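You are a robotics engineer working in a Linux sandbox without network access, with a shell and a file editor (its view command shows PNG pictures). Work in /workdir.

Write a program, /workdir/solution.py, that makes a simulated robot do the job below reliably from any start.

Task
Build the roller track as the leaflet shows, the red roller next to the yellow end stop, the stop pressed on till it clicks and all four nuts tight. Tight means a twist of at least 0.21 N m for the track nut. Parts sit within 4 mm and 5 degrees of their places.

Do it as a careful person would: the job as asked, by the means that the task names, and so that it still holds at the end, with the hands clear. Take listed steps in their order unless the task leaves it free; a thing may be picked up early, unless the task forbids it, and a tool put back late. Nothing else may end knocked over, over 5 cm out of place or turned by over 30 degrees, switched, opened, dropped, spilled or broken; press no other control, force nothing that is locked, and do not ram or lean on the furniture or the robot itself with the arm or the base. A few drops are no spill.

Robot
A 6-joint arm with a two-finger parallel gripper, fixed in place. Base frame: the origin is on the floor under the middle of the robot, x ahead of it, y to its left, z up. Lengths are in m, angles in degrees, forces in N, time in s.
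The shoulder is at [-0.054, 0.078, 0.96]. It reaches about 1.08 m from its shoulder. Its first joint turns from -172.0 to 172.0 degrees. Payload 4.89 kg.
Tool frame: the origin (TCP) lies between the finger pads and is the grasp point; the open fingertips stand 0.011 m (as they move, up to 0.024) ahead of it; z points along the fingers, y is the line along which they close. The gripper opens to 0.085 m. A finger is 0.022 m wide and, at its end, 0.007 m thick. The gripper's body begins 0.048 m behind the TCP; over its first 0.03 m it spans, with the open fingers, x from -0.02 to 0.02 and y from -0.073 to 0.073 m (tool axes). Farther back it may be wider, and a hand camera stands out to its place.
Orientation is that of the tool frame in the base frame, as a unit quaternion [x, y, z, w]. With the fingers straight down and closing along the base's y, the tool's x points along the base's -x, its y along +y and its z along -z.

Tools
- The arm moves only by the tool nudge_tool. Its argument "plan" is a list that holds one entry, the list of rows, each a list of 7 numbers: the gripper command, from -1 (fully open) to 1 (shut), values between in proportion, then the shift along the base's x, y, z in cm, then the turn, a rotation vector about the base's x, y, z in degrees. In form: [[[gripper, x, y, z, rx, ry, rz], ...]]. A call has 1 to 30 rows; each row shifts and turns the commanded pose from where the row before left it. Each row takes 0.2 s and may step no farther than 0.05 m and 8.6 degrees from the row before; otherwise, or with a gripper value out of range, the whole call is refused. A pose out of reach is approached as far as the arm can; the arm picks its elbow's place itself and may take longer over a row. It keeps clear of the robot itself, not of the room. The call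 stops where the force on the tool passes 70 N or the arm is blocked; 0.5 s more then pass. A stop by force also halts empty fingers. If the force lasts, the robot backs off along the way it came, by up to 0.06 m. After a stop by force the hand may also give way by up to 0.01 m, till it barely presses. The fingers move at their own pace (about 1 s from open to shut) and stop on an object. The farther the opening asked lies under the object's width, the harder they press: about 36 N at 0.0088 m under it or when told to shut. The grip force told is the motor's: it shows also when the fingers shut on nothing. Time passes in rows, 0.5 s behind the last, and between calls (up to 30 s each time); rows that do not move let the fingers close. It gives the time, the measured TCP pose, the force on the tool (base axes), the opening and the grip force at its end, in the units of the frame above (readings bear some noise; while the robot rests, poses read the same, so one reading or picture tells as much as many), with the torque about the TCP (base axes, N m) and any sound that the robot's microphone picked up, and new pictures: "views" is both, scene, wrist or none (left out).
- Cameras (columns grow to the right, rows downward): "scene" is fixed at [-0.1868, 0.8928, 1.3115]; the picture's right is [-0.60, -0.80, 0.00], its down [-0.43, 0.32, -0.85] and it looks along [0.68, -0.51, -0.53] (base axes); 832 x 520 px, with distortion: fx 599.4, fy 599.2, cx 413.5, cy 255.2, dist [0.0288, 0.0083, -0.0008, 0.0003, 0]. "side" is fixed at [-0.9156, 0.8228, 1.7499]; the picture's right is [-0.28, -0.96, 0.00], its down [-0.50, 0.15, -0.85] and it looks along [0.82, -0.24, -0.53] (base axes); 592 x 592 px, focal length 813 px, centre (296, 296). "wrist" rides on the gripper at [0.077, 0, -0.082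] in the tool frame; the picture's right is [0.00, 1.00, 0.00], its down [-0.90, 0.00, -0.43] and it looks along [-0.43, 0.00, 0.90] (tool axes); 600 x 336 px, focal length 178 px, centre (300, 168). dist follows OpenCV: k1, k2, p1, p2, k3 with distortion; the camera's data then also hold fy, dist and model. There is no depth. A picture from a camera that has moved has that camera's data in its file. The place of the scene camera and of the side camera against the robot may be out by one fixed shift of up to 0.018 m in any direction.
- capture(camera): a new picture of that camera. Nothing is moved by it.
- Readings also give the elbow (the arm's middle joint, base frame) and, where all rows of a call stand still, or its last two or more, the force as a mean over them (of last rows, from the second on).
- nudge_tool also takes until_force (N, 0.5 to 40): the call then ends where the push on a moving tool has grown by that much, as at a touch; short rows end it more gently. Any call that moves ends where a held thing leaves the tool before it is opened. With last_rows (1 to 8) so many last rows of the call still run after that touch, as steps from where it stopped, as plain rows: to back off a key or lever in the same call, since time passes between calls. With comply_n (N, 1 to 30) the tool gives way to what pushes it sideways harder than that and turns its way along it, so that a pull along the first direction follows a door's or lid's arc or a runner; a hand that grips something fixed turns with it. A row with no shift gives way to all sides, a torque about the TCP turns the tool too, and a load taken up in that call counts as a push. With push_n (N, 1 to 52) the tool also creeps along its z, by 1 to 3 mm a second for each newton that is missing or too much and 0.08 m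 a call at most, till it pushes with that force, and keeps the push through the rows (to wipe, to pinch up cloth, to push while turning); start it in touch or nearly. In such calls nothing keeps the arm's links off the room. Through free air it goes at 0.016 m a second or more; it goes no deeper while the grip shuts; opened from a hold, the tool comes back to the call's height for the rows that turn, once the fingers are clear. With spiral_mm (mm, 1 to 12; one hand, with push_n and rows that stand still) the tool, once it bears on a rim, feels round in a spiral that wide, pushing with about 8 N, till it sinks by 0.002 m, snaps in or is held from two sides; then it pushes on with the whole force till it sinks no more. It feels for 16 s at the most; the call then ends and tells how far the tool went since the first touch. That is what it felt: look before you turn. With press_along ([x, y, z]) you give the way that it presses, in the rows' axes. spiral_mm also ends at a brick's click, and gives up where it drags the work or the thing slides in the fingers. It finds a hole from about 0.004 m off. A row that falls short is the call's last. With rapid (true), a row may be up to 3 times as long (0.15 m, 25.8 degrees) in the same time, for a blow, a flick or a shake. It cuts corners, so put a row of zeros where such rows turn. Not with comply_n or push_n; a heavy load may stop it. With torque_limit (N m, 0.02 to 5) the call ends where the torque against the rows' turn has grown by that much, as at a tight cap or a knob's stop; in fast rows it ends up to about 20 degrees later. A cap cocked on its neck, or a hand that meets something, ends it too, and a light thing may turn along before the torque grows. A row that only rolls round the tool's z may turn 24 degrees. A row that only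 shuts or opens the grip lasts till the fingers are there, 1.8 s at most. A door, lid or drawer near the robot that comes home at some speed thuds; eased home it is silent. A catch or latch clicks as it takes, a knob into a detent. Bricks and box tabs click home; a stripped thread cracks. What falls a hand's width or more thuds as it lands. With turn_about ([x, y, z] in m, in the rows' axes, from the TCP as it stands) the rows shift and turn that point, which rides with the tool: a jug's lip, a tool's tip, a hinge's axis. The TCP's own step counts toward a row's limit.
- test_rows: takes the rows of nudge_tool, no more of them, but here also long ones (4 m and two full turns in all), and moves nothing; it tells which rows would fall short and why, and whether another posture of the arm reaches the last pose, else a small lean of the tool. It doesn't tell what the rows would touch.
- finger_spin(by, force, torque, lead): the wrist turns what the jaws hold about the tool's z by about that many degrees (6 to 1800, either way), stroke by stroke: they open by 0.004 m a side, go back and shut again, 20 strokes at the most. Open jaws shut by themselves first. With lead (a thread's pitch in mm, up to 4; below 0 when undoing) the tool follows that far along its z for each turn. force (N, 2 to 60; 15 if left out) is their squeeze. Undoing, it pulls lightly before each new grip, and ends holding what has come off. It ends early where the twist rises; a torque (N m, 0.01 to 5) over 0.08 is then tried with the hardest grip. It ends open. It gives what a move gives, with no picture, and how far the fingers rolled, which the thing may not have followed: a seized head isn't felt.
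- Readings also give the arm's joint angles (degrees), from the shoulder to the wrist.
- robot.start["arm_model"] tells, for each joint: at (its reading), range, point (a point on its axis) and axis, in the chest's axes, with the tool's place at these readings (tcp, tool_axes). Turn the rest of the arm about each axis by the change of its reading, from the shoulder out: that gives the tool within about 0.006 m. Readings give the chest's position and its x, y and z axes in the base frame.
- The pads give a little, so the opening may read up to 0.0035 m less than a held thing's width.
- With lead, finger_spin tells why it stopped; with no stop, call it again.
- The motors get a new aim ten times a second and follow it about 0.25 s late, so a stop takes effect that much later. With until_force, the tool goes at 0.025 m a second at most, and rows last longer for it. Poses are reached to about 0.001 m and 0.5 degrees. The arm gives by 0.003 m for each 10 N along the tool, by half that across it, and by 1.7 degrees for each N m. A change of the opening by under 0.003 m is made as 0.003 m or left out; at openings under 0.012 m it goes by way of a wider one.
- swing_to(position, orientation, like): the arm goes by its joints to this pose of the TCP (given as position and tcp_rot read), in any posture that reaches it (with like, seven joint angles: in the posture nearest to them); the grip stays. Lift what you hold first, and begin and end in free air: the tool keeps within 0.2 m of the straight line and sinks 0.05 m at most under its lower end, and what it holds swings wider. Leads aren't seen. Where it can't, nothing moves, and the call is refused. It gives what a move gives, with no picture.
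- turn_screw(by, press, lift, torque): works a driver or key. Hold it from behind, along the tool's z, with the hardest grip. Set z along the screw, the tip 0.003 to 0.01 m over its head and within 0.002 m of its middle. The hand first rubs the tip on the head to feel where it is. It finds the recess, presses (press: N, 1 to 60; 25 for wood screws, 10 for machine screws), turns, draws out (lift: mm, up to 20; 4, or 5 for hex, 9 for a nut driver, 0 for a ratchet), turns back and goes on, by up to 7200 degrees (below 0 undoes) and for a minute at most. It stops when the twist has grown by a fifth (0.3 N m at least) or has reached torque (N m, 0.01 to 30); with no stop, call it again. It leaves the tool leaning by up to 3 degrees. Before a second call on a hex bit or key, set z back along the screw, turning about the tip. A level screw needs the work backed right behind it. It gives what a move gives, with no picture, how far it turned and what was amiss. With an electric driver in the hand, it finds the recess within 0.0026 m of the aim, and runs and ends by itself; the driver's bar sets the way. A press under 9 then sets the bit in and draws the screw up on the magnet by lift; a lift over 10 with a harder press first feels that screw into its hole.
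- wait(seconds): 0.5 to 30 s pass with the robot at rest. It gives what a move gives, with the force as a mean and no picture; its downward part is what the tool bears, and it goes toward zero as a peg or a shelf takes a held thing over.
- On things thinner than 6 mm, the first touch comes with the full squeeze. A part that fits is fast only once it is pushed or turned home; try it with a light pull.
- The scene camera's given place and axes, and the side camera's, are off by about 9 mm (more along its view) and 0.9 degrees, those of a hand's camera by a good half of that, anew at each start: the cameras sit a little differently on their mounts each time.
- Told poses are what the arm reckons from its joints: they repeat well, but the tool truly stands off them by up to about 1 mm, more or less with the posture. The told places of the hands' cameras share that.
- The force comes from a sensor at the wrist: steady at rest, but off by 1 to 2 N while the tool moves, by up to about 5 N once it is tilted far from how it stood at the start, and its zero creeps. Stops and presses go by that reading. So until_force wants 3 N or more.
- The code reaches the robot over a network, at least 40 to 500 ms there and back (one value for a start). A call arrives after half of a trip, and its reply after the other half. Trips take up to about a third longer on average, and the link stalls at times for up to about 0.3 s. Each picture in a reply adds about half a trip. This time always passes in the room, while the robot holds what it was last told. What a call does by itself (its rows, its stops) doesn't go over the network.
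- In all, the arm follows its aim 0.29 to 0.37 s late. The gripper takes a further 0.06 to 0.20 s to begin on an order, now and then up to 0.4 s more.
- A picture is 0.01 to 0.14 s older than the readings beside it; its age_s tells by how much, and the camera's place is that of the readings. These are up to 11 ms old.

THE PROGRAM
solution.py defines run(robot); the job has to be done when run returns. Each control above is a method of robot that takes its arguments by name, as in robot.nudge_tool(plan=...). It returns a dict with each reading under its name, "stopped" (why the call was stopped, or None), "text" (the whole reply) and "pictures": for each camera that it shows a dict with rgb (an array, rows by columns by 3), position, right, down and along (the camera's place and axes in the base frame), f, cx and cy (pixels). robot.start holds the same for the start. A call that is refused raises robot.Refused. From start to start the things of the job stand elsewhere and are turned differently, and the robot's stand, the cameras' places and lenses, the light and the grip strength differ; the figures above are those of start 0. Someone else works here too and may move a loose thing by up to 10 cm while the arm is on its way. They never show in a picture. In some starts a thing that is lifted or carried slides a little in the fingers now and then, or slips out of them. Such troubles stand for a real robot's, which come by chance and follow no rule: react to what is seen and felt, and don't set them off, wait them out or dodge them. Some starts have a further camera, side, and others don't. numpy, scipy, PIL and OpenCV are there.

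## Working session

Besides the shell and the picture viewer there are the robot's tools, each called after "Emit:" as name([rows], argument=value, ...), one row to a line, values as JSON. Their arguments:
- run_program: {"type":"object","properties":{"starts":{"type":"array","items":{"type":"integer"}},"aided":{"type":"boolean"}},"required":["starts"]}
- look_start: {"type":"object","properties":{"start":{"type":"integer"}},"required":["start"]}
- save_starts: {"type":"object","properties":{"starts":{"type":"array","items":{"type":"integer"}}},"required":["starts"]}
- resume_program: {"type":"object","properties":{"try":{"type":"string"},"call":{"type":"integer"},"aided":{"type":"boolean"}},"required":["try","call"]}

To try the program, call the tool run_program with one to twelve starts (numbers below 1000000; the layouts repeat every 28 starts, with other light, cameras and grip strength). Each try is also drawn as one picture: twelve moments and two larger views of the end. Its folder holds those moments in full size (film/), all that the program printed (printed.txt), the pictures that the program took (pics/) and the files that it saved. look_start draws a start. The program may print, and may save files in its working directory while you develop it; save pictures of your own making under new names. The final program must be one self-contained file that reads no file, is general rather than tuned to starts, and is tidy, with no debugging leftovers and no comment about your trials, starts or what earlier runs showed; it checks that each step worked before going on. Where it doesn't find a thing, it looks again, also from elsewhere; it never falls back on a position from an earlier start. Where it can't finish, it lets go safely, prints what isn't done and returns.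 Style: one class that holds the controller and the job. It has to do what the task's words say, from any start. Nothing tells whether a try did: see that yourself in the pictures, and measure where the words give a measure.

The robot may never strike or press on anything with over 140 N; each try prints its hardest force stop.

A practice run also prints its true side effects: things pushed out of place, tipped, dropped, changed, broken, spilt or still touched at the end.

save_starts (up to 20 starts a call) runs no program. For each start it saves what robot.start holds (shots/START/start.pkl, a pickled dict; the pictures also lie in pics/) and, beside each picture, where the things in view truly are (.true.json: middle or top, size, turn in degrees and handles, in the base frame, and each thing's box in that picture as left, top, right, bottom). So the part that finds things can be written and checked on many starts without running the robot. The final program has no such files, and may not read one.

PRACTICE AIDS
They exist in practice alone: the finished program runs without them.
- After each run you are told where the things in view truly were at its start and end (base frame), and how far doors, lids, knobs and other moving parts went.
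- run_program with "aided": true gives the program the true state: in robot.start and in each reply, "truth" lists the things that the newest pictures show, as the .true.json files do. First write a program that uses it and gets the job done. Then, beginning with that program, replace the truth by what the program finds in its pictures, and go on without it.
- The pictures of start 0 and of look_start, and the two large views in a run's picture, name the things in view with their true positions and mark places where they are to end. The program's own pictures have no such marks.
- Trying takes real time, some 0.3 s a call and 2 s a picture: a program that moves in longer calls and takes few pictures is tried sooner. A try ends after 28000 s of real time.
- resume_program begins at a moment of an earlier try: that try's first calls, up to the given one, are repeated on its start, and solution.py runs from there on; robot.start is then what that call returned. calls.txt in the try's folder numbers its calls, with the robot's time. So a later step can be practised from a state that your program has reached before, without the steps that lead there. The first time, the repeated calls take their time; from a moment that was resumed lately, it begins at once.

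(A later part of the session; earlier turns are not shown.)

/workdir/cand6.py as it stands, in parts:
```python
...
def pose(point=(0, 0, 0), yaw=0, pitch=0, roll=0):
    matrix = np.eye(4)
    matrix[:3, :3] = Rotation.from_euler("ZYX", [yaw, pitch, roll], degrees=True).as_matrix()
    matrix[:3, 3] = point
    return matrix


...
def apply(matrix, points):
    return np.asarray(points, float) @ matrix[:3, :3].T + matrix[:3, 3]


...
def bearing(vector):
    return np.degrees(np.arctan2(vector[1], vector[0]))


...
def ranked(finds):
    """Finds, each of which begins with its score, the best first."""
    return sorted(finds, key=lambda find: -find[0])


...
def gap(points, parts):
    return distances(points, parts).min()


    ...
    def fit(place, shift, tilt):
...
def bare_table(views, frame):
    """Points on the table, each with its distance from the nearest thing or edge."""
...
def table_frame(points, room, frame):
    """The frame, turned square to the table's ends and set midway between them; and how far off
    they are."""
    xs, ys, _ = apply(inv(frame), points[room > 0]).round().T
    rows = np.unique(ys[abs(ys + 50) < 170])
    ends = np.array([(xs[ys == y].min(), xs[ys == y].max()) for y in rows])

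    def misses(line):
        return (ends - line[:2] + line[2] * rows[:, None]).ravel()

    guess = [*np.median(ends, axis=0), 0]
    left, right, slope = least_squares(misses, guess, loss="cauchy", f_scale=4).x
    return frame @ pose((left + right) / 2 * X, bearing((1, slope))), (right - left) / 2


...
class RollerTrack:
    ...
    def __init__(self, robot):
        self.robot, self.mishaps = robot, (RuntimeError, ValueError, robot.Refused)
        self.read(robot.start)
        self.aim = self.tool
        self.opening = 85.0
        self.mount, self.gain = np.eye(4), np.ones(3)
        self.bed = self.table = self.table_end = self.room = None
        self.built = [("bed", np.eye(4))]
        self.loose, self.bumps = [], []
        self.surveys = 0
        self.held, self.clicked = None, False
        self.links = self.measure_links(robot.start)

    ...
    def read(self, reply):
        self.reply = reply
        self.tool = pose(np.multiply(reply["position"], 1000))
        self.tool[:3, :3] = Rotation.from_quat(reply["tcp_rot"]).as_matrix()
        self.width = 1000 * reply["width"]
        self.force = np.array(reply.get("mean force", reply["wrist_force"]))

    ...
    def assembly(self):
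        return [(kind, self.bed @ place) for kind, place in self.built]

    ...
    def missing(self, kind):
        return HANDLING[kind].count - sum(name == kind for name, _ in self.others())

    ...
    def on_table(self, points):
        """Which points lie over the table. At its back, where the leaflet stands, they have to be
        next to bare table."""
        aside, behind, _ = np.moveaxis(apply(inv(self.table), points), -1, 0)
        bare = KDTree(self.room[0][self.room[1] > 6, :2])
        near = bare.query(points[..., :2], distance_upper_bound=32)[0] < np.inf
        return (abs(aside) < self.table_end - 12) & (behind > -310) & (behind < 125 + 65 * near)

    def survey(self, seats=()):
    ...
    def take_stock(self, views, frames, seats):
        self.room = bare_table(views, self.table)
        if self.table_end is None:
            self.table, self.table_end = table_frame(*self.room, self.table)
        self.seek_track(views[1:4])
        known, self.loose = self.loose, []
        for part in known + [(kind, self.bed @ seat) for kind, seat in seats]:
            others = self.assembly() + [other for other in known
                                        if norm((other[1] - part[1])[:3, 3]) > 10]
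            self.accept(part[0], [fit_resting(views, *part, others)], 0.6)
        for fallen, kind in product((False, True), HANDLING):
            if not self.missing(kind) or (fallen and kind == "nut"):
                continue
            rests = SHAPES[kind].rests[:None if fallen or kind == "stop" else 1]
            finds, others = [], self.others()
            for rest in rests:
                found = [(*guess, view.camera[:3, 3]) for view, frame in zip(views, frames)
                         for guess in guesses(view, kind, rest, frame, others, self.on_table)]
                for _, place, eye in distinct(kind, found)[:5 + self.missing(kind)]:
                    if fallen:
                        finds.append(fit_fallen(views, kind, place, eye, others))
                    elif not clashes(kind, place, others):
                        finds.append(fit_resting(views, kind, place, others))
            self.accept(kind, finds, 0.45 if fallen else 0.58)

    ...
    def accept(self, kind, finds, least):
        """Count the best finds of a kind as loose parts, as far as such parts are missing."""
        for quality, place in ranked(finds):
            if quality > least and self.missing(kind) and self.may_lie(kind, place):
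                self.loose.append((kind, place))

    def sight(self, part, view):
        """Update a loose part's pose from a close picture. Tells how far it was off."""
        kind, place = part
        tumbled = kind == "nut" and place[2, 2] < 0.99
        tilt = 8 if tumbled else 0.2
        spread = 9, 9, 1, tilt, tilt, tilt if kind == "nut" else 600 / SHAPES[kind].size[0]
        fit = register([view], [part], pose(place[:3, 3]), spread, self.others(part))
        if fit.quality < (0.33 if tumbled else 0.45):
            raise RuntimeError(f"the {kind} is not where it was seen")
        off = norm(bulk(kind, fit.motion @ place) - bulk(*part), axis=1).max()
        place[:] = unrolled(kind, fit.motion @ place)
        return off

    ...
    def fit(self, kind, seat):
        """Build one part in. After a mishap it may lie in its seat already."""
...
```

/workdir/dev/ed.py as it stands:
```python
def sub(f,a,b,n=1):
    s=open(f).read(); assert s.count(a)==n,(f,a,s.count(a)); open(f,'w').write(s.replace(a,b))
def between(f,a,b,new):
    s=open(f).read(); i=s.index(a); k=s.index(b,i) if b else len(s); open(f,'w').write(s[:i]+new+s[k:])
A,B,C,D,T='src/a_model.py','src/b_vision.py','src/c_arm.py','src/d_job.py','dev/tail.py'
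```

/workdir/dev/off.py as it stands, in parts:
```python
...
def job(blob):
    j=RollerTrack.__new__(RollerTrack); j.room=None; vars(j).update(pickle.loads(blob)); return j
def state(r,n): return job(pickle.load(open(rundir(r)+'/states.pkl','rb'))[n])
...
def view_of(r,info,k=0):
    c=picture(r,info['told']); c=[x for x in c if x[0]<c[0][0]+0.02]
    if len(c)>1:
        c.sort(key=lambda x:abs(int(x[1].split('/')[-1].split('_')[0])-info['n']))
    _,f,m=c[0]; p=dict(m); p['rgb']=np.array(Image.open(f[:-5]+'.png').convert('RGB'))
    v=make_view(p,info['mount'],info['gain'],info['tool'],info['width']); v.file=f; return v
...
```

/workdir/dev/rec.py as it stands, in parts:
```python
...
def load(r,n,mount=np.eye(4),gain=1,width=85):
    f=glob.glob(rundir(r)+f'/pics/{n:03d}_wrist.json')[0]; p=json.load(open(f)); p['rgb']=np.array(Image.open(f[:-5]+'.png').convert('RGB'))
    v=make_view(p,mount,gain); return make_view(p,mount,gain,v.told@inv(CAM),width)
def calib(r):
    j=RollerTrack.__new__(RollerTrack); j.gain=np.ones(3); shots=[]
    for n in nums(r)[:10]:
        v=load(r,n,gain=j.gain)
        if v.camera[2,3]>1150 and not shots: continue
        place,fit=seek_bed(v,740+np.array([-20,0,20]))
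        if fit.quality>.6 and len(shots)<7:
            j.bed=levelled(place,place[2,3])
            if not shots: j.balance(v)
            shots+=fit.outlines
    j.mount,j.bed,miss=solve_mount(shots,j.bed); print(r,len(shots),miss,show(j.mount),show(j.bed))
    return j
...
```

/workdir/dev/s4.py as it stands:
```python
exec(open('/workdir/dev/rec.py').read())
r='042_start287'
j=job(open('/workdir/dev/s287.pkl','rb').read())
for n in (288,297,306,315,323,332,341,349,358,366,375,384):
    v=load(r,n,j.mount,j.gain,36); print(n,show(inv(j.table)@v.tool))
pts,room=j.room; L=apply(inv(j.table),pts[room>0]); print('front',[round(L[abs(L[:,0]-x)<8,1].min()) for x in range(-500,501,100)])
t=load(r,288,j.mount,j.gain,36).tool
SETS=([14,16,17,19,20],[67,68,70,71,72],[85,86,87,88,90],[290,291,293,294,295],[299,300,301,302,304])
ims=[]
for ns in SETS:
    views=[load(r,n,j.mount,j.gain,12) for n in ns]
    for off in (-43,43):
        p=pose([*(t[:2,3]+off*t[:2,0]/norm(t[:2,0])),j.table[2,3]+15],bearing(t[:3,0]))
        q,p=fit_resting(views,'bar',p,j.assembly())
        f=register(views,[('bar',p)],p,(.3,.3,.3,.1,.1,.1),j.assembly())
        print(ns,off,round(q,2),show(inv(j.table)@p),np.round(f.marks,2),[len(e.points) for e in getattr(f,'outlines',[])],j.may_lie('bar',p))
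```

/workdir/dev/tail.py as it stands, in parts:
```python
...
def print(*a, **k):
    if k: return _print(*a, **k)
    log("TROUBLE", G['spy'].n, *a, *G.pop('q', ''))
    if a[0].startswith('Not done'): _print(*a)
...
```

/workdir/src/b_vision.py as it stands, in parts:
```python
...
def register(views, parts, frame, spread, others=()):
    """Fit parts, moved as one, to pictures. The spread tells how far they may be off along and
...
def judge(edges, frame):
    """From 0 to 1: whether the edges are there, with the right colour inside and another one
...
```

```bash
cd /workdir && cp -r src src_bak9 && python - <<'E'
exec(open('dev/ed.py').read())
sub(B,'''    """The frame, turned square to the table's ends and set midway between them; and how far off
    they are."""
    xs, ys, _ = apply(inv(frame), points[room > 0]).round().T
    rows = np.unique(ys[abs(ys + 50) < 170])
    ends = np.array([(xs[ys == y].min(), xs[ys == y].max()) for y in rows])

    def misses(line):
        return (ends - line[:2] + line[2] * rows[:, None]).ravel()

    guess = [*np.median(ends, axis=0), 0]
    left, right, slope = least_squares(misses, guess, loss="cauchy", f_scale=4).x
    return frame @ pose((left + right) / 2 * X, bearing((1, slope))), (right - left) / 2
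''','''    """The frame, turned square to the table's edges and set midway between its ends; and in it,
    how far off the ends are and where the front is."""
    xs, ys, _ = apply(inv(frame), points[room > 0]).round().T
    rows, columns = np.unique(ys[abs(ys + 50) < 170]), np.unique(xs[abs(xs) < 450])
    ends = np.array([(xs[ys == y].min(), xs[ys == y].max()) for y in rows])
    fronts = np.array([ys[xs == x].min() for x in columns])

    def misses(lines):
        return np.append(ends - lines[:2] + lines[3] * rows[:, None],
                         fronts - lines[2] - lines[3] * columns)

    guess = [*np.median(ends, axis=0), np.median(fronts), 0]
    left, right, front, slope = least_squares(misses, guess, loss="cauchy", f_scale=4).x
    middle = (left + right) / 2
    return frame @ pose(middle * X, bearing((1, slope))), right - middle, front + slope * middle
''')
sub(C,'''        self.bed = self.table = self.table_end = self.room = None
''','''        self.bed = self.table = self.table_end = self.table_front = self.room = None
''')
sub(C,'''        self.loose, self.bumps = [], []
''','''        self.loose, self.bumps, self.blanks = [], [], []
''')
sub(D,'''            self.table, self.table_end = table_frame(*self.room, self.table)
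''','''            self.table, self.table_end, self.table_front = table_frame(*self.room, self.table)
''')
sub(D,'''        return (abs(aside) < self.table_end - 12) & (behind > -310) & (behind < 125 + 65 * near)
''','''        return ((abs(aside) < self.table_end - 12) & (behind > self.table_front - 4)
                & (behind < 125 + 65 * near))
''')
sub(D,'''        """Count the best finds of a kind as loose parts, as far as such parts are missing."""
        for quality, place in ranked(finds):
''','''        """Count the best finds of a kind as loose parts, as far as such parts are missing. A find
        ranks lower for each close look that has shown nothing at its place."""
        def doubt(find):
            return sum(0.15 for blank in self.blanks if gap(find[1][None, :3, 3], [blank]) < 15)

        for quality, place in sorted(finds, key=lambda find: doubt(find) - find[0]):
''')
sub(D,'''        if fit.quality < (0.33 if tumbled else 0.45):
            raise''','''        if fit.quality < (0.33 if tumbled else 0.45):
            self.loose = [other for other in self.loose if other is not part]
            self.blanks.append(part)
            raise''')
E
sed -i 's/j=RollerTrack.__new__(RollerTrack); j.room=None;/j=RollerTrack.__new__(RollerTrack); j.room=None; j.blanks=[]; j.table_front=-310;/' dev/off.py
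sed -i 's/j.gain=np.ones(3); shots=\[\]/j.gain=np.ones(3); j.blanks=[]; shots=[]/' dev/rec.py
cat > dev/s5.py <<'E'
exec(open('/workdir/dev/off.py').read())
R={}
for f in sorted(glob.glob('/workdir/runs/*/surv.pkl')):
    d=f[:-9]; S=pickle.load(open(f,'rb'))
    if not S or S[0]['n']>20: continue
    s=S[0]; j=job(s['state']); views=[view_of(d,i) for i in s['views']]
    t,e,fr=table_frame(*bare_table(views,j.table),j.table)
    ys=[apply(inv(t),np.multiply(x['centre'],1000))[1] for i in s['views'] for x in i['truth'] or [] if x['name'] in('track nut','end stop')]
    st=int(d.split('start')[1]); p=apply(t,(0,fr,0))
    print(st%28,st,'end',round(e),'front',round(fr),'yaw',round(bearing(t[:3,0]),1),'dist',round(p@t[:3,1]),'nearest part',round(min(ys)-fr) if ys else '')
E
python dev/s5.py | sort -n
```

```text
0 0 end 596 front -272 yaw -43.8 dist 506 nearest part 45
0 112 end 596 front -288 yaw -43.9 dist 491 nearest part 60
0 140 end 596 front -280 yaw -43.8 dist 499 nearest part 52
1 113 end 596 front -261 yaw -41.2 dist 597 nearest part 17
1 141 end 596 front -274 yaw -43.2 dist 591 nearest part 22
1 141 end 597 front -275 yaw -43.2 dist 591 nearest part 
2 114 end 601 front -265 yaw -43.1 dist 592 nearest part 23
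2 142 end 601 front -264 yaw -43.0 dist 594 nearest part 21
2 226 end 600 front -255 yaw -41.5 dist 598 nearest part 
3 115 end 596 front -255 yaw -44.6 dist 539 nearest part 24
3 143 end 595 front -257 yaw -44.8 dist 536 nearest part 28
4 116 end 599 front -266 yaw -83.5 dist 668 nearest part 16
4 144 end 598 front -274 yaw -83.9 dist 662 nearest part 
4 144 end 599 front -274 yaw -83.7 dist 661 nearest part 23
5 117 end 596 front -275 yaw -44.3 dist 571 nearest part 8
5 145 end 596 front -272 yaw -44.7 dist 577 nearest part 
5 145 end 596 front -272 yaw -44.7 dist 577 nearest part 3
5 201 end 596 front -275 yaw -43.8 dist 570 nearest part 7
6 118 end 596 front -258 yaw -45.7 dist 540 nearest part 25
7 119 end 593 front -254 yaw -44.9 dist 536 nearest part 42
8 120 end 596 front -258 yaw -45.3 dist 489 nearest part 51
9 121 end 607 front -273 yaw -43.8 dist 534 nearest part 51
10 122 end 597 front -271 yaw -39.5 dist 551 nearest part 10
11 11 end 596 front -261 yaw -90.7 dist 642 nearest part 44
11 123 end 597 front -253 yaw -92.2 dist 653 nearest part 31
12 124 end 600 front -261 yaw -39.5 dist 618 nearest part 21
12 208 end 600 front -271 yaw -39.1 dist 606 nearest part 31
13 125 end 595 front -260 yaw -43.4 dist 594 nearest part 25
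13 13 end 595 front -267 yaw -44.7 dist 589 nearest part 33
13 209 end 596 front -264 yaw -44.2 dist 591 nearest part 30
14 126 end 599 front -264 yaw -47.7 dist 607 nearest part 13
15 127 end 595 front -271 yaw -41.6 dist 498 nearest part 36
16 128 end 597 front -265 yaw -45.7 dist 543 nearest part 25
17 129 end 600 front -263 yaw -83.7 dist 653 nearest part 17
17 129 end 600 front -263 yaw -83.9 dist 653 nearest part 
18 130 end 595 front -264 yaw -89.0 dist 641 nearest part 45
19 131 end 594 front -269 yaw -46.2 dist 552 nearest part 36
19 215 end 594 front -277 yaw -45.2 dist 541 nearest part 42
20 132 end 595 front -264 yaw -88.6 dist 654 nearest part 
20 132 end 595 front -264 yaw -88.6 dist 655 nearest part 41
20 20 end 595 front -272 yaw -88.3 dist 645 nearest part 51
21 133 end 595 front -260 yaw -89.5 dist 638 nearest part 44
22 134 end 595 front -263 yaw -45.1 dist 588 nearest part 
22 134 end 595 front -263 yaw -45.3 dist 589 nearest part 41
23 135 end 595 front -264 yaw -43.8 dist 598 nearest part 53
24 108 end 596 front -272 yaw -44.8 dist 536 nearest part 59
24 136 end 596 front -272 yaw -44.8 dist 537 nearest part 58
25 109 end 598 front -267 yaw -92.4 dist 665 nearest part 37
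25 137 end 597 front -264 yaw -93.5 dist 668 nearest part 32
26 110 end 596 front -255 yaw -134.9 dist 489 nearest part 34
26 138 end 594 front -255 yaw -134.9 dist 489 nearest part 35
27 111 end 596 front -264 yaw -87.3 dist 654 nearest part 23
27 139 end 595 front -276 yaw -88.4 dist 643 nearest part 36
27 223 end 594 front -275 yaw -88.6 dist 645 nearest part 
```

```bash
cd /workdir && cp src_bak9/b_vision.py src/b_vision.py && python - <<'E'
exec(open('dev/ed.py').read())
sub(C,'''self.table_end = self.table_front = self.room''','''self.table_end = self.room''')
sub(D,'''self.table, self.table_end, self.table_front = table_frame''','''self.table, self.table_end = table_frame''')
sub(D,'''        return ((abs(aside) < self.table_end - 12) & (behind > self.table_front - 4)
                & (behind < 125 + 65 * near))
''','''        return (abs(aside) < self.table_end - 12) & (behind > -310) & (behind < 125 + 65 * near)
''')
E
sed -i 's/\[len(e.points) for e in getattr(f,.outlines.,\[\])\]/[(round(judge(e,f.motion@p),2),round(norm(e.inward.mean(0)),2)) for e in getattr(f,"outlines",[])]/' dev/s4.py
cat >> dev/s4.py <<'E'
print('true parts')
for k,p in j.loose:
    f=register(views,[(k,p)],p,(.3,.3,.3,.1,.1,.1),j.assembly()); print(k,[(round(float(judge(e,f.motion@p)),2),round(float(norm(e.inward.mean(0))),2)) for e in f.outlines])
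E
python dev/s4.py | tail -17 | sed 's/np.float64//g'; diff -r src src_bak9
```

```text
[14, 16, 17, 19, 20] -43 0.65 [ -76.8 -264.6   15.   178.8   -0.    -0. ] [0.05 0.11 0.87 0.97] [((0.05), (0.83)), ((0.87), (1.0)), ((0.11), (0.91)), ((0.97), (1.0))] True
[14, 16, 17, 19, 20] 43 0.71 [-164.5 -262.8   15.   178.8   -0.    -0. ] [0.1  0.16 0.98 0.99] [((0.16), (0.85)), ((0.99), (1.0)), ((0.1), (0.84)), ((0.98), (1.0))] True
[67, 68, 70, 71, 72] -43 0.82 [ -79.8 -264.7   14.9  179.     0.    -0. ] [0.07 0.16 0.63 0.83 1.  ] [((1.0), (1.0)), ((0.07), (0.75)), ((0.83), (0.99)), ((0.16), (0.6)), ((0.63), (0.96))] True
[67, 68, 70, 71, 72] 43 0.61 [-175.6 -262.5   10.3  178.9   -0.1   -0.7] [0.   0.07 0.83 0.92] [((0.0), (0.59)), ((0.92), (0.95)), ((0.07), (0.59)), ((0.83), (0.97))] True
[85, 86, 87, 88, 90] -43 0.6 [ -82.5 -264.9   17.   179.     0.    -0.2] [0.02 0.06 0.76 1.  ] [((1.0), (1.0)), ((0.06), (0.81)), ((0.76), (0.98)), ((0.02), (0.74))] True
[85, 86, 87, 88, 90] 43 0.64 [-174.7 -263.1   15.   179.    -0.    -0. ] [0.11 0.12 0.81 1.  ] [((1.0), (1.0)), ((0.11), (0.7)), ((0.81), (0.98)), ((0.12), (0.7))] True
[290, 291, 293, 294, 295] -43 0.97 [ -88.5 -263.6    4.4  178.9    1.4   -1.1] [0.07 0.23 0.85 0.9  1.  ] [((0.9), (1.0)), ((0.07), (0.63)), ((0.85), (0.99)), ((0.23), (0.54)), ((1.0), (1.0))] True
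[290, 291, 293, 294, 295] 43 0.51 [-236.9 -263.6   15.   179.7    0.     0. ] [0.   0.09 0.6  0.76] [((0.6), (0.95)), ((0.09), (0.68)), ((0.76), (0.99)), ((0.0), (0.6))] True
[299, 300, 301, 302, 304] -43 0.6 [ -86.8 -266.5   15.   179.6    0.     0. ] [0.02 0.06 0.74 1.  ] [((0.02), (0.71)), ((1.0), (1.0)), ((0.06), (0.78)), ((0.74), (1.0))] True
[299, 300, 301, 302, 304] 43 0.65 [-172.8 -262.8   15.   179.     0.    -0. ] [0.1  0.12 0.81 1.  ] [((0.12), (0.57)), ((0.81), (0.98)), ((0.1), (0.6)), ((1.0), (1.0))] True
true parts
bar [(0.68, 0.25), (0.71, 0.19), (0.6, 0.02), (0.63, 0.13)]
nut [(0.74, 0.13), (0.65, 0.09), (1.0, 0.03), (0.93, 0.13), (0.73, 0.14)]
nut [(0.86, 0.13), (0.8, 0.11), (1.0, 0.02), (0.9, 0.16), (0.81, 0.14)]
nut [(0.84, 0.12), (0.81, 0.01), (1.0, 0.02), (0.81, 0.16)]
nut [(0.81, 0.14), (0.8, 0.16), (0.94, 0.02), (0.78, 0.05), (0.88, 0.13)]
stop [(0.88, 0.6), (0.68, 0.3), (0.69, 0.21), (0.64, 0.03), (0.57, 0.23)]
diff -r src/c_arm.py src_bak9/c_arm.py
14c14
<         self.loose, self.bumps, self.blanks = [], [], []
---
>         self.loose, self.bumps = [], []
diff -r src/d_job.py src_bak9/d_job.py
144,149c144,145
<         """Count the best finds of a kind as loose parts, as far as such parts are missing. A find
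<         ranks lower for each close look that has shown nothing at its place."""
<         def doubt(find):
<             return sum(0.15 for blank in self.blanks if gap(find[1][None, :3, 3], [blank]) < 15)
< 
<         for quality, place in sorted(finds, key=lambda find: doubt(find) - find[0]):
---
>         """Count the best finds of a kind as loose parts, as far as such parts are missing."""
>         for quality, place in ranked(finds):
161,162d156
<             self.loose = [other for other in self.loose if other is not part]
<             self.blanks.append(part)
```

```bash
cd /workdir && ls && md5sum solution.py cand6.py && wc -l src/*.py && diff -r src src_bak9
```

```text
__pycache__
cand1.py
cand2.py
cand3.py
cand4.py
cand5.py
cand6.py
dev
final.sh
lg.sh
mk.sh
pics
runs
shots
solution.py
src
src_bak1
src_bak2
src_bak3
src_bak4
src_bak5
src_bak6
src_bak7
src_bak8
src_bak9
start0
v
1ed9a88bbd4851c98c39989e35f02ac1  solution.py
1ed9a88bbd4851c98c39989e35f02ac1  cand6.py
  263 src/a_model.py
  544 src/b_vision.py
  248 src/c_arm.py
  756 src/d_job.py
 1811 total
diff -r src/c_arm.py src_bak9/c_arm.py
14c14
<         self.loose, self.bumps, self.blanks = [], [], []
---
>         self.loose, self.bumps = [], []
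diff -r src/d_job.py src_bak9/d_job.py
144,149c144,145
<         """Count the best finds of a kind as loose parts, as far as such parts are missing. A find
<         ranks lower for each close look that has shown nothing at its place."""
<         def doubt(find):
<             return sum(0.15 for blank in self.blanks if gap(find[1][None, :3, 3], [blank]) < 15)
< 
<         for quality, place in sorted(finds, key=lambda find: doubt(find) - find[0]):
---
>         """Count the best finds of a kind as loose parts, as far as such parts are missing."""
>         for quality, place in ranked(finds):
161,162d156
<             self.loose = [other for other in self.loose if other is not part]
<             self.blanks.append(part)
```

```bash
cd /workdir && cat src/b_vision.py
```

```text
def make_view(picture, mount, gain, tool=None, opening=85):
    """A picture with its camera's pose and the maps that the fits work on."""
    told = np.eye(4)
    axes = np.transpose([picture["right"], picture["down"], picture["along"]])
    told[:3, :3] = Rotation.from_matrix(axes).as_matrix()
    told[:3, 3] = np.multiply(picture["position"], 1000)
    lens = picture.get("dist")
    view = SimpleNamespace(
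        told=told, camera=told @ mount, tool=tool,
        focal=np.array([picture["f"], picture.get("fy") or picture["f"]]),
        centre=np.array([picture["cx"], picture["cy"]]) - 0.5,
        lens=(0, 0) if lens is None else lens[:2])
    view.rgb = (np.asarray(picture["rgb"]) * gain).astype(np.float32)
    view.light = cv2.GaussianBlur((view.rgb / 255) ** 1.7, (0, 0), 0.6)
    view.smooth = cv2.GaussianBlur(view.rgb, (0, 0), 0.8)
    view.slopes, view.colours = slope_maps(view.smooth), colour_maps(view.smooth)
    view.blurred = {}
    hidden = np.ones(view.rgb.shape[:2], np.uint8)
    hidden[3:-3, 3:-3] = 0
    if tool is not None:
        for box in gripper_boxes(opening):
            pixels = project(view, apply(tool, box)).clip(-3000, 3000)
            cv2.fillConvexPoly(hidden, cv2.convexHull(pixels.round().astype(np.int32)), 1)
    view.hidden = cv2.dilate(hidden, np.ones((5, 5), np.uint8)) > 0
    return view


def slope_maps(rgb):
    """Three maps that, weighted by x x, x y and y y of a normal, tell of an edge across it."""
    across, down = np.gradient(rgb, axis=1), np.gradient(rgb, axis=0)
    slopes = np.dstack([(across ** 2).sum(2), 2 * (across * down).sum(2), (down ** 2).sum(2)])
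    return slopes / (slopes[..., :1] + slopes[..., 2:] + 30)


def colour_maps(rgb):
    """How much each pixel looks like each of COLOURS, from 0 to 1."""
    red, green, blue = np.moveaxis(np.log(rgb + 6), 2, 0)
    warmth, level = red - blue, rgb[..., 1]
    grey = ramp(warmth, -0.48, -0.33) * ramp(warmth, 0.32, 0.15)
    reddish = ramp(red - green, 0.5, 0.75)
    yellow = ramp(green - blue, 0.6, 0.85) * (1 - reddish)
    return np.dstack([
        grey * ramp(level, 25, 45), yellow, ramp(warmth, -0.33, -0.5), reddish,
        grey * ramp(level, 70, 110), grey * ramp(level, 55, 85),
        grey * ramp(level, 115, 90)]).astype(np.float32)


def gripper_boxes(opening):
    """The corners of boxes that cover the gripper as the hand camera sees it, in tool axes."""
    tip, half = fingertip(opening), opening / 2
    boxes = [corners((-34, -30, -75), (34, 30, -67)), corners((-20, -30, -75), (20, 30, -53))]
    for side in (X + Y + Z, X - Y + Z):
        pad = corners((-11, half, tip - 38), (11, half + 7, tip))
        joint = corners((-12, half + 2, tip - 56), (12, half + 31, tip - 48))
        back = corners((-7, half + 2, tip - 30), (7, half + 13, tip - 13))
        root = corners((-20, 8, -75), (20, 70, -70))
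        knuckle = corners((-19, half + 1, tip - 50), (19, half + 13, tip - 42))
        boxes += [pad * side, back * side, np.vstack([knuckle, joint, root]) * side]
    return boxes


def gripper_points(opening):
    """Points all over the gripper, its camera, the block opposite and the wrist, in tool axes."""
    boxes = [*gripper_boxes(opening), corners((60, -46, -110), (98, 46, -72)),
             corners((-59, -20, -118), (-36, 20, -75)), corners((-42, -42, -240), (42, 42, -70))]
    return np.vstack([lattice(box, 6 if len(box) == 8 else 3) for box in boxes])


def project(view, points):
    local = (points - view.camera[:3, 3]) @ view.camera[:3, :3]
    flat = local[..., :2] / np.maximum(local[..., 2:], 1.0)
    if any(view.lens):
        square = np.minimum((flat ** 2).sum(-1, keepdims=True), 1.5)
        flat = flat * (1 + view.lens[0] * square + view.lens[1] * square ** 2)
    return flat * view.focal + view.centre


def back_project(view, pixels, height):
    flat = (np.asarray(pixels) - view.centre) / view.focal
    rays = np.c_[flat, np.ones(len(flat))] @ view.camera[:3, :3].T
    return view.camera[:3, 3] + rays * (height - view.camera[2, 3]) / rays[:, 2:]


def cells(view, pixels):
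    """Row and column indices of pixels; those outside fall on the hidden border."""
    rows, columns = view.hidden.shape
    return ((pixels[..., 1] + 0.5).clip(0, rows - 1).astype(int),
            (pixels[..., 0] + 0.5).clip(0, columns - 1).astype(int))


def colour_at(view, points, colour, unseen=np.nan):
    where = cells(view, project(view, points))
    return np.where(view.hidden[where], unseen, view.colours[(*where, COLOURS.index(colour))])


def rgb_at(view, points):
    return view.smooth[cells(view, project(view, points))]


def covered(points, eye, kind, place):
    """Which points lie behind a part's box, seen from the eye."""
    start, half = apply(inv(place), eye), SHAPES[kind].size / 2
    rays = apply(inv(place), points) - start + 1e-9
    near, far = (-half - 0.5 - start) / rays, (half + 0.5 - start) / rays
    enter, leave = np.minimum(near, far).max(1), np.maximum(near, far).min(1)
    return (enter < leave) & (enter > 0) & ((1 - enter) * norm(rays, axis=1) > 2)


def outline(view, parts, others=()):
    """The edge points of parts, given as (kind, pose), that the view should show."""
    eye, found = view.camera[:3, 3], []
    for index, (kind, place) in enumerate(parts):
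        shape = SHAPES[kind]
        rows, offset = shape.edges.copy(), apply(inv(place), eye)
        if shape.axis is None:
            near_face = rows[:, :3] * np.sign(offset) > shape.size / 2 - 2.5
            rows = rows[(near_face & (abs(offset) > shape.size / 2)).any(1)]
        else:
            offset -= offset @ shape.axis * shape.axis
            radius, ends = shape.size[1] / 2, np.outer(shape.barrel, shape.axis)
            facing, sine = offset / norm(offset), radius / norm(offset)
            for sign in (-1, 1) if sine < 0.9 else ():
                out = sine * facing + sign * np.sqrt(1 - sine ** 2) * np.cross(shape.axis, facing)
                front = (offset - radius * out) / norm(offset - radius * out)
                side = line_edge(*(radius * out + ends), front, out, radius, 0, shape.colour)
                rows = np.vstack([rows, side])
        rows[:, :3] = apply(place, rows[:, :3])
        rows[:, 3:9] = (rows[:, 3:9].reshape(-1, 3) @ place[:3, :3].T).reshape(-1, 6)
        for other in [*parts[:index], *parts[index + 1:], *others]:
            rows = rows[~covered(rows[:, :3], eye, *other)]
        found.append(rows)
    rows = np.vstack(found)
    points, first, second = rows[:, :3], rows[:, 3:6], rows[:, 6:9]
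    pixels = project(view, points)
    along = project(view, points + 0.1 * np.cross(first, second)) - pixels
    normals = along[:, ::-1] * (1, -1) / (norm(along, axis=1, keepdims=True) + 1e-9)
    widths, inward = [], []
    for face, other, width in ((first, second, rows[:, 9:10]), (second, first, rows[:, 10:11])):
        span = ((project(view, points - other * np.minimum(width, 10)) - pixels) * normals).sum(1)
        facing = ((eye - points) * face).sum(1) > 0
        widths.append(abs(span) * facing * np.maximum(width[:, 0] / 10, 1))
        inward.append(np.sign(span))
    wide, narrow = np.maximum(*widths), np.minimum(*widths)
    inward = np.where(widths[0] > widths[1], *inward)[:, None] * normals
    keep = (wide > 2.5) & ~view.hidden[cells(view, pixels)]
    return SimpleNamespace(
        view=view, points=points[keep], pixels=pixels[keep], inward=inward[keep],
        depth=np.minimum(wide[keep, None] / 2, 3), colour=rows[keep, 11].astype(int),
        sharp=((narrow < 0.3) | (narrow > 2.8))[keep], outer=narrow[keep] < 0.3)


def scorer(edges, frame, count):
    """Two functions of many steps about a frame: how far each moves the edges in their picture,
    and how well it lays them on the picture when that is blurred."""
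    view, few = edges.view, np.random.default_rng(0).permutation(len(edges.points))[:count]
    local = apply(inv(frame), edges.points[few])
    inward, depth, colour = edges.inward[few], edges.depth[few], edges.colour[few]
    weights = np.c_[inward[:, 0] ** 2, inward.prod(1), inward[:, 1] ** 2]

    def pixels_for(steps):
        turns = Rotation.from_rotvec(steps[:, 3:], degrees=True).as_matrix()
        return project(view, apply(frame, local @ turns.transpose(0, 2, 1) + steps[:, None, :3]))

    def sway(steps):
        return abs(((pixels_for(steps) - edges.pixels[few]) * inward).sum(2)).mean(1)

    def score(steps, blur):
        if blur not in view.blurred:
            view.blurred[blur] = [cv2.GaussianBlur(maps, (0, 0), blur)
                                  for maps in (view.slopes * (1 + blur / 2), view.colours)]
        slopes, colours = view.blurred[blur]
        pixels = pixels_for(steps)
        on, inside, outside = (cells(view, pixels + k * inward) for k in (0, depth, -2 - blur))
        like = colours[(*inside, colour)]
        total = (slopes[on] * weights).sum(2).clip(0, 1) * (0.3 + 0.7 * like)
        total += 0.5 * (like - edges.outer[few] * colours[(*outside, colour)])
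        return np.where(view.hidden[on], 0.3, total).mean(1)

    return sway, score


def search(outlines, frame, spread):
    """The motion, within the spread about a frame, that best lays outlines on their pictures."""
    sways, scores = zip(*(scorer(edges, frame, 40 + 100 // len(outlines)) for edges in outlines))
    sway = np.mean([sway(np.diag(spread)) for sway in sways], axis=0) + 0.1
    random = np.random.default_rng(0)
    steps = random.uniform(-1, 1, (3000, 6)) * spread
    steps[0] = 0
    for blur in (6, 3.6, 2.2, 1.3, 0.8, 0.45):
        if blur > max(norm(sway) / 5.5, 1):
            continue
        best = steps[np.argsort(-sum(score(steps, blur) for score in scores))[:30]]
        jitter = random.normal(size=(30, 30, 6)) * np.minimum(blur / sway, 0.3) * spread
        jitter[:, 0] = 0
        steps = (best[:, None] + jitter).reshape(-1, 6).clip(-spread, spread)
    return frame @ twist(best[0]) @ inv(frame)


def measure(edges, reach):
    """Where the picture's nearest edge lies, in pixels inward of each point; nan if none does."""
    view = edges.view
    offsets = np.arange(-reach - 1, reach + 1.1, 0.5)
    line = edges.pixels[:, None] + offsets[:, None] * edges.inward[:, None]
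    profile = 0
    for aside in (-0.8, 0.8):
        grid = (line + aside * edges.inward[:, None, ::-1] * (1, -1)).astype(np.float32)
        profile = profile + cv2.remap(view.light, grid[..., 0], grid[..., 1], cv2.INTER_CUBIC)
    slope = norm(profile[:, 2:] - profile[:, :-2], axis=2)
    before, here, after = slope[:, :-2], slope[:, 1:-1], slope[:, 2:]
    floor = np.maximum(0.4 * slope.max(1), 0.035 * norm(profile, axis=2).mean(1))
    peak = (here >= before) & (here > after) & (here > floor[:, None])
    place = offsets[2:-2] + 0.25 * (before - after) / np.minimum(before - 2 * here + after, -1e-9)
    nearest = np.where(peak, abs(place), np.inf).argmin(1)
    return np.where(peak.any(1), place[np.arange(len(place)), nearest], np.nan)


def register(views, parts, frame, spread, others=()):
    """Fit parts, moved as one, to pictures. The spread tells how far they may be off along and
    about the frame's axes. Gives their motion, its quality, and the edges that were matched."""
    spread, motion = np.array(spread, float), np.eye(4)
    for reach in ([0] if spread[:3].max() > 2 else []) + [2.5, 1.5, 1.5]:
        moved = [(kind, motion @ place) for kind, place in parts]
        outlines = [outline(view, moved, others) for view in views]
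        outlines = [edges for edges in outlines if len(edges.points) >= 16]
        if not outlines:
            return SimpleNamespace(motion=np.eye(4), quality=0.0, marks=[])
        if not reach:
            motion = search(outlines, frame, spread)
            continue
        for edges in outlines:
            edges.found = measure(edges, reach)
            edges.good = good = edges.sharp & np.isfinite(edges.found)
            edges.local = apply(inv(motion @ frame), edges.points[good])
            edges.wanted = edges.pixels[good] + edges.found[good, None] * edges.inward[good]

        def misses(step):
            return np.concatenate([misfit(edges, frame @ twist(step)) for edges in outlines])

        sofar = inv(frame) @ motion @ frame
        step = np.r_[sofar[:3, 3], turn_between(np.eye(4), sofar)]
        slope = 100 * np.transpose([misses(step + unit) - misses(step) for unit in np.eye(6) / 100])
        for scale in (reach, reach / 2, 0.5, 0.4):
            miss = misses(step)
            weighted = slope.T / (1 + (miss / scale) ** 2) ** 2
            step -= np.linalg.solve(weighted @ slope + np.diag(spread ** -2.0),
                                    weighted @ miss + step * spread ** -2.0)
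        motion = frame @ twist(step) @ inv(frame)
    marks = sorted(judge(edges, motion @ frame) for edges in outlines)
    quality = sum(marks[-3:]) / min(len(views), max(2, len(marks)), 3)
    return SimpleNamespace(motion=motion, quality=quality, marks=marks, outlines=outlines)


def best_fit(views, parts, frame, spreads, others=()):
    """Fit with one spread after the other; a wider one has to do clearly better to be taken."""
    best = register(views, parts, frame, spreads[0], others)
    for spread in spreads[1:]:
        if best.quality < 0.92:
            fit = register(views, parts, frame, spread, others)
            best = fit if fit.quality > best.quality + 0.07 else best
    return best


def misfit(edges, frame):
    """By how many pixels the matched edges miss the picture's, with their frame at a pose."""
    pixels = project(edges.view, apply(frame, edges.local))
    return ((pixels - edges.wanted) * edges.inward[edges.good]).sum(1)


def judge(edges, frame):
    """From 0 to 1: whether the edges are there, with the right colour inside and another one
    outside. The worst side counts for half."""
    view, agree = edges.view, ~edges.sharp & np.isfinite(edges.found)
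    agree[edges.good] = abs(misfit(edges, frame)) < 0.9
    inside = cells(view, edges.pixels + edges.depth * edges.inward)
    outside = cells(view, edges.pixels - 2.5 * edges.inward)
    inner, outer = view.smooth[inside], view.smooth[outside]
    contrast = ramp(norm(inner - outer, axis=1) / (norm(inner + outer, axis=1) + 40), 0.02, 0.06)
    score = (agree * (0.25 + 0.75 * view.colours[(*inside, edges.colour)])
             * np.where(edges.outer, contrast, 1))
    alike = edges.inward @ edges.inward.T > 0.8
    return (score.mean() + ((alike @ score + 3 * score.mean()) / (alike.sum(1) + 3)).min()) / 2


def seek_bed(view, heights):
    """Find the bare bed by its yellow arrow on a grey plate. Gives its pose and the fit."""
    grid = np.mgrid[-180:181:10, -120:121:10, 8:9].reshape(3, -1).T
    on_plate = (abs(grid[:, 0]) < 145) & (abs(grid[:, 1]) < 90)
    plate = grid[on_plate & ((abs(grid[:, 0]) > 75) | (abs(grid[:, 1]) > 30))]
    around = grid[(abs(grid[:, 0]) > 165) | (abs(grid[:, 1]) > 105)]
    arrow = np.array([(x, 0, 8) for x in range(-50, 50, 8)] + [(26, 11, 8), (26, -11, 8)])
    yellow = (view.colours[..., COLOURS.index("yellow")] > 0.3) & ~view.hidden
    count, labels, stats, _ = cv2.connectedComponentsWithStats(yellow.astype(np.uint8))
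    guesses = []
    for label in (k for k in range(1, count) if 12 < stats[k, cv2.CC_STAT_AREA] < 8000):
        pixels = np.argwhere(labels == label)[:, ::-1]
        for height, flip in product(heights, (0, 180)):
            points = back_project(view, pixels, height + 8)
            axis = np.linalg.eigh(np.cov(points[:, :2].T))[1][:, 1]
            place = pose(points.mean(0) - 8 * Z, bearing(axis) + flip)
            score = (colour_at(view, apply(place, arrow), "yellow", 0.3).mean()
                     * colour_at(view, apply(place, plate), "grey", 0.6).mean() ** 2
                     * (1 - colour_at(view, apply(place, around), "grey", 0.5).mean()))
            guesses.append((score, place))
    best = None, SimpleNamespace(quality=0.0)
    for score, place in ranked(guesses)[:4]:
        if score > 0.15:
            fit = register([view], [("bed", place)], place, (14, 14, 20, 1.5, 1.5, 5))
            if fit.quality > best[1].quality:
                best = fit.motion @ place, fit
    return best


def plan_view(view, maps, frame, half, height, cell):
    """Maps of a picture laid flat at a height about a frame; where they are seen; their points."""
    xs, ys = (np.arange(-h, h, cell) for h in half)
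    points = apply(frame, np.dstack([*np.meshgrid(xs, ys), np.zeros((len(ys), len(xs)))]))
    points[..., 2] = height
    pixels = project(view, points)
    flat = cv2.remap(maps.astype(np.float32), pixels.astype(np.float32), None, cv2.INTER_LINEAR)
    return flat, ~view.hidden[cells(view, pixels)], points


def kernels(length, width, yaw, cell):
    """Two filters for a footprint with these half sizes: for its colour and for its long edges."""
    radius = int((np.hypot(length, width) + 14) / cell)
    xs, ys = np.meshgrid(*[np.arange(-radius, radius + 1) * cell] * 2)
    cos, sin = toward(yaw)[:2]
    a, b = abs(xs * cos + ys * sin) - length, abs(ys * cos - xs * sin) - width
    ends = (b < 0) & (a > 3) & (a < 12)
    if length == width:
        a = b = np.hypot(xs, ys) - length
        ends = (b > 3) & (b < 10)
    inside, sides = np.maximum(a, b) < -1, (a < 12) & (b > 3) & (b < 10)
    rim = (a < 3) & (abs(b) < 3)
    colour = inside / inside.sum() - 0.4 * sides / sides.sum() - 0.3 * ends / ends.sum()
    return colour.astype(np.float32), (rim / rim.sum()).astype(np.float32)


def peaks(image, least):
    """The local peaks of an image over a least height, as (height, index), the highest first."""
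    found = np.argwhere((image > least) & (image >= cv2.dilate(image, np.ones((11, 11)))))
    return ranked((image[at], at) for at in map(tuple, found))


def guesses(view, kind, rest, frame, known, possible):
    """Where a picture may show a part that rests in a given way near a frame on the table, as
    (score, pose). The edges of known parts don't count; possible tells which points do."""
    shape, cell, rest = SHAPES[kind], 2.5, pose(rest[0] * Z, 0, *rest[1:])
    length, width, tall = (abs(rest[:3, :3]) @ shape.size / 2).round(1)
    level = frame[2, 3] + rest[2, 3] + tall * (shape.axis is None or abs(rest[2, :3] @ shape.axis))
    novel = np.ones(view.hidden.shape, np.uint8)
    novel[cells(view, outline(view, known).pixels)] = 0
    maps = np.dstack([view.smooth, view.colours[..., COLOURS.index(shape.colour)],
                      cv2.erode(novel, np.ones((5, 5)))])
    flat, seen, points = plan_view(view, maps, frame, (340, 290), level, cell)
    colour = np.where(seen, flat[..., 3], 0.3)
    slopes = slope_maps(flat[..., :3]) * (flat[..., 4] * seen)[..., None]
    yaws = [0] if length == width else np.arange(0, 180, 300 / max(length, width))
    scores = []
    for yaw in yaws:
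        x, y, _ = toward(yaw + 90)
        edges = slopes @ np.float32((1, 0, 1) if length == width else (x * x, x * y, y * y))
        pairs = zip((colour, edges), kernels(length, width, yaw, cell))
        scores.append(sum(cv2.filter2D(image, -1, kernel, borderType=cv2.BORDER_REPLICATE)
                          for image, kernel in pairs))
    top, which = np.max(scores, axis=0) * possible(points), np.argmax(scores, axis=0)
    yaws = bearing(frame[:3, 0]) + np.array(yaws)
    return [(score, pose([*points[at][:2], frame[2, 3]], yaws[which[at]]) @ rest)
            for score, at in peaks(top, 0.7)[:8]]


def fit_resting(views, kind, place, known):
    """Fit a part that rests about as given. Gives the quality and the pose. A long part may
    reach out of the pictures, so it is also sought well along its length."""
    turn = 1000 / SHAPES[kind].size[0]
    spreads = [(8, 8, 1, 0.2, 0.2, min(turn, 15)), (10, 8, 10, 6, min(turn, 8), min(turn, 15))]
    if kind in ("rail", "bar"):
        spreads.insert(1, (70, 8, 1, 0.2, 0.2, turn))
    fit = best_fit(views, [(kind, place)], footing(kind, place)[0], spreads, known)
    place = unrolled(kind, fit.motion @ place)
    return fit.quality, slots_up(views, place) if kind == "rail" and place[2, 2] < 0.7 else place


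def fit_fallen(views, kind, place, eye, known):
    """Fit a part that lies higher along the line of sight than given, and perhaps aslant."""
    frame, ray = footing(kind, place)[0], eye - place[:3, 3]
    place, frame = shifted(place, 20 / ray[2] * ray), shifted(frame, 20 / ray[2] * ray)
    frame[:3, 2] = ray / norm(ray)
    frame[:3, 1] = np.cross(ray, frame[:3, 0]) / norm(np.cross(ray, frame[:3, 0]))
    frame[:3, 0] = np.cross(frame[:3, 1], frame[:3, 2])
    size = SHAPES[kind].size[0]
    tilt = np.clip(4000 / size, 14, 30)
    fit = register(views, [(kind, place)], frame,
                   (8 + size / 20, 8, 34 * norm(ray) / ray[2], tilt, tilt, tilt / 2), known)
    return fit_resting(views, kind, unrolled(kind, fit.motion @ place), known)


def brassiness(rgb):
    return ramp(np.log((rgb[..., 1] + 6) / (rgb[..., 2] + 6)), 0.4, 0.65)


def bare_bed(view, known):
    """Where a picture should show the bed itself, which is the first of the known parts."""
    mask = np.zeros(view.hidden.shape, np.uint8)
    for index, (kind, place) in enumerate(known):
        pixels = project(view, apply(place, SHAPES[kind].edges[:, :3])).clip(-3000, 3000)
        cv2.fillConvexPoly(mask, cv2.convexHull(pixels.round().astype(np.int32)), int(index == 0))
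    return cv2.dilate(mask, np.ones((5, 5), np.uint8))


def nut_spots(views, frame, known, possible):
    """The points on the table and on the track where most views agree on something small, black
    or brass. Black says nothing in front of the bed, which is as dark."""
    cell, found = 2.5, []
    maps = [np.dstack([view.colours[..., COLOURS.index("black")], brassiness(view.smooth),
                       bare_bed(view, known)]) for view in views]
    for height in (12, 24, 42, 52):
        total, count, level = 0, 0, frame[2, 3] + height
        for view, image in zip(views, maps):
            flat, seen, points = plan_view(view, image, frame, (600, 320), level, cell)
            near = norm(points - known[0][1][:3, 3], axis=2) < 220
            eye = view.camera[:3, 3]
            seen[near] &= ~np.any([covered(points[near], eye, *part) for part in known], axis=0)
            weight = np.dstack([seen * (1 - flat[..., 2]), seen])
            total, count = total + weight * flat[..., :2], count + weight
        on_track = (abs(apply(inv(known[0][1]), points)) < (165, 110, np.inf)).all(2)
        allowed = possible(points) if height < 20 else on_track
        for layer, radius in enumerate((11, 7)):
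            mean = (total / (count + 1))[..., layer]
            top = cv2.filter2D(mean ** 2, -1, kernels(radius, radius, 0, cell)[0]) * allowed
            found += [(score, layer, points[at]) for score, at in peaks(top, 0.02)]
    spots = [], []
    for _, layer, point in ranked(found):
        if (len(spots[layer]) < 10 and gap(point[None], known) > 3
                and all(norm((point - other)[:2]) > 18 for other in spots[layer])):
            spots[layer].append(point)
    return spots[0] + spots[1]


def fit_tumbled(views, point, known):
    """Fit a nut that lies any way up near a point. Gives the quality and the pose. It has to lie
    clear of the known parts and, unless its knob is on top, to show its brass."""
    def fit(place, shift, tilt):
        result = register(views, [("nut", place)], place, [shift] * 3 + [tilt, tilt, 0.1], known)
        place = unrolled("nut", result.motion @ place)
        boss = apply(place, [(0, y, -7) for y in (-5, 0, 5)]) + 3 * Z
        shown = np.mean([brassiness(rgb_at(view, boss)) for view in views])
        quality = sum(result.marks) / max(2, len(result.marks))
        quality *= ramp(gap(apply(place, SHAPES["nut"].edges[:, :3]), known), -8, -2)
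        return quality * (1 if place[2, 2] > 0.4 else 0.5 + 0.7 * ramp(shown, 0.05, 0.4)), place

    def remoteness(view):
        shown = len(outline(view, [("nut", pose(point))], known).points) > 16
        return norm(view.camera[:3, 3] - point) * (1 if shown else 10)

    views = sorted(views, key=remoteness)[:4]
    turns = [(0, 0), (0, 180), *product(range(0, 360, 60), (55, 110))]
    finds = ranked(fit(pose(point, *turn), 10, 25) for turn in turns)[:3]
    return ranked(finds + [fit(place, 3, 12) for _, place in finds])[0]


def slots_up(views, place):
    """The pose of a rail that lies on its side, rolled so that its slots are at +z."""
    face, contrast = 10 * np.sign(place[2, 1]), 0
    for view, side in product(views, (1, -1)):
        slot, land = (cells(view, project(view, apply(place, [(x, face, 9 * side) for x in xs])))
                      for xs in (SLOTS, SLOTS + 20))
        seen = ~view.hidden[slot] & ~view.hidden[land]
        contrast += side * norm(view.smooth[slot] - view.smooth[land], axis=1)[seen].sum()
    return place if contrast > 0 else place @ pose(roll=180)


def distinct(kind, found):
    """Of finds that claim the same room, keep the best. Each begins with its score and pose."""
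    kept = []
    for find in ranked(found):
        if not any((abs(apply(inv(other[1]), find[1][:3, 3])) < SHAPES[kind].size / 2).all()
                   for other in kept):
            kept.append(find)
    return kept


def bare_table(views, frame):
    """Points on the table, each with its distance from the nearest thing or edge."""
    bare, cell = False, 4
    for view in views:
        logs = np.log(cv2.GaussianBlur(view.rgb, (0, 0), 1.5) + 6)
        maps = np.dstack([np.diff(logs), np.hypot(*np.gradient(logs[..., 1]))])
        flat, seen, points = plan_view(view, maps, frame, (720, 400), frame[2, 3], cell)
        near = (abs(apply(inv(frame), points)) < (500, 200, 1)).all(2) & seen
        tint = norm(flat[..., :2] - np.median(flat[near, :2], axis=0), axis=2)
        bare = bare | (seen & (tint < 0.13) & (flat[..., 2] < 0.035))
    bare = np.pad(cv2.medianBlur(bare.astype(np.uint8), 3), 1)
    room = cell * cv2.distanceTransform(bare, cv2.DIST_L2, 5)[1:-1, 1:-1]
    return points[::2, ::2].reshape(-1, 3), room[::2, ::2].ravel()


def table_frame(points, room, frame):
    """The frame, turned square to the table's ends and set midway between them; and how far off
    they are."""
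    xs, ys, _ = apply(inv(frame), points[room > 0]).round().T
    rows = np.unique(ys[abs(ys + 50) < 170])
    ends = np.array([(xs[ys == y].min(), xs[ys == y].max()) for y in rows])

    def misses(line):
        return (ends - line[:2] + line[2] * rows[:, None]).ravel()

    guess = [*np.median(ends, axis=0), 0]
    left, right, slope = least_squares(misses, guess, loss="cauchy", f_scale=4).x
    return frame @ pose((left + right) / 2 * X, bearing((1, slope))), (right - left) / 2


def solve_mount(shots, bed):
    """From the bed's matched edges in several views: how the hand camera sits on its mount, where
    the bed is, and the typical miss in pixels."""
    start = np.r_[np.zeros(6), bed[:3, 3], bearing(bed[:3, 0]), np.zeros(3 * len(shots))]
    doubt = np.r_[[6] * 3, [0.7] * 3, [50] * 4, [0.06] * 3 * len(shots)]

    def misses(x):
        rows = [(x - start) / doubt]
        for edges, slack in zip(shots, x[10:].reshape(-1, 3)):
            edges.view.camera = edges.view.told @ twist(x[:6])
            rows.append(misfit(edges, pose(x[6:9] + slack, x[9])))
        return np.concatenate(rows)

    x = least_squares(misses, start).x
    x = least_squares(misses, x, loss="soft_l1", f_scale=0.3).x
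    return twist(x[:6]), pose(x[6:9], x[9]), np.percentile(abs(misses(x)), 75)


def levelled(place, height):
    return pose([*place[:2, 3], height], bearing(place[:3, 0]))


def hand(point, heading, pitch=0):
    """A tool pose with the fingers down and the camera looking toward the heading. With a pitch
    below 0 the gripper leans back, over its camera."""
    return pose(point, heading, pitch) @ DOWN


def shifted(place, offset):
    return pose(offset) @ place
```

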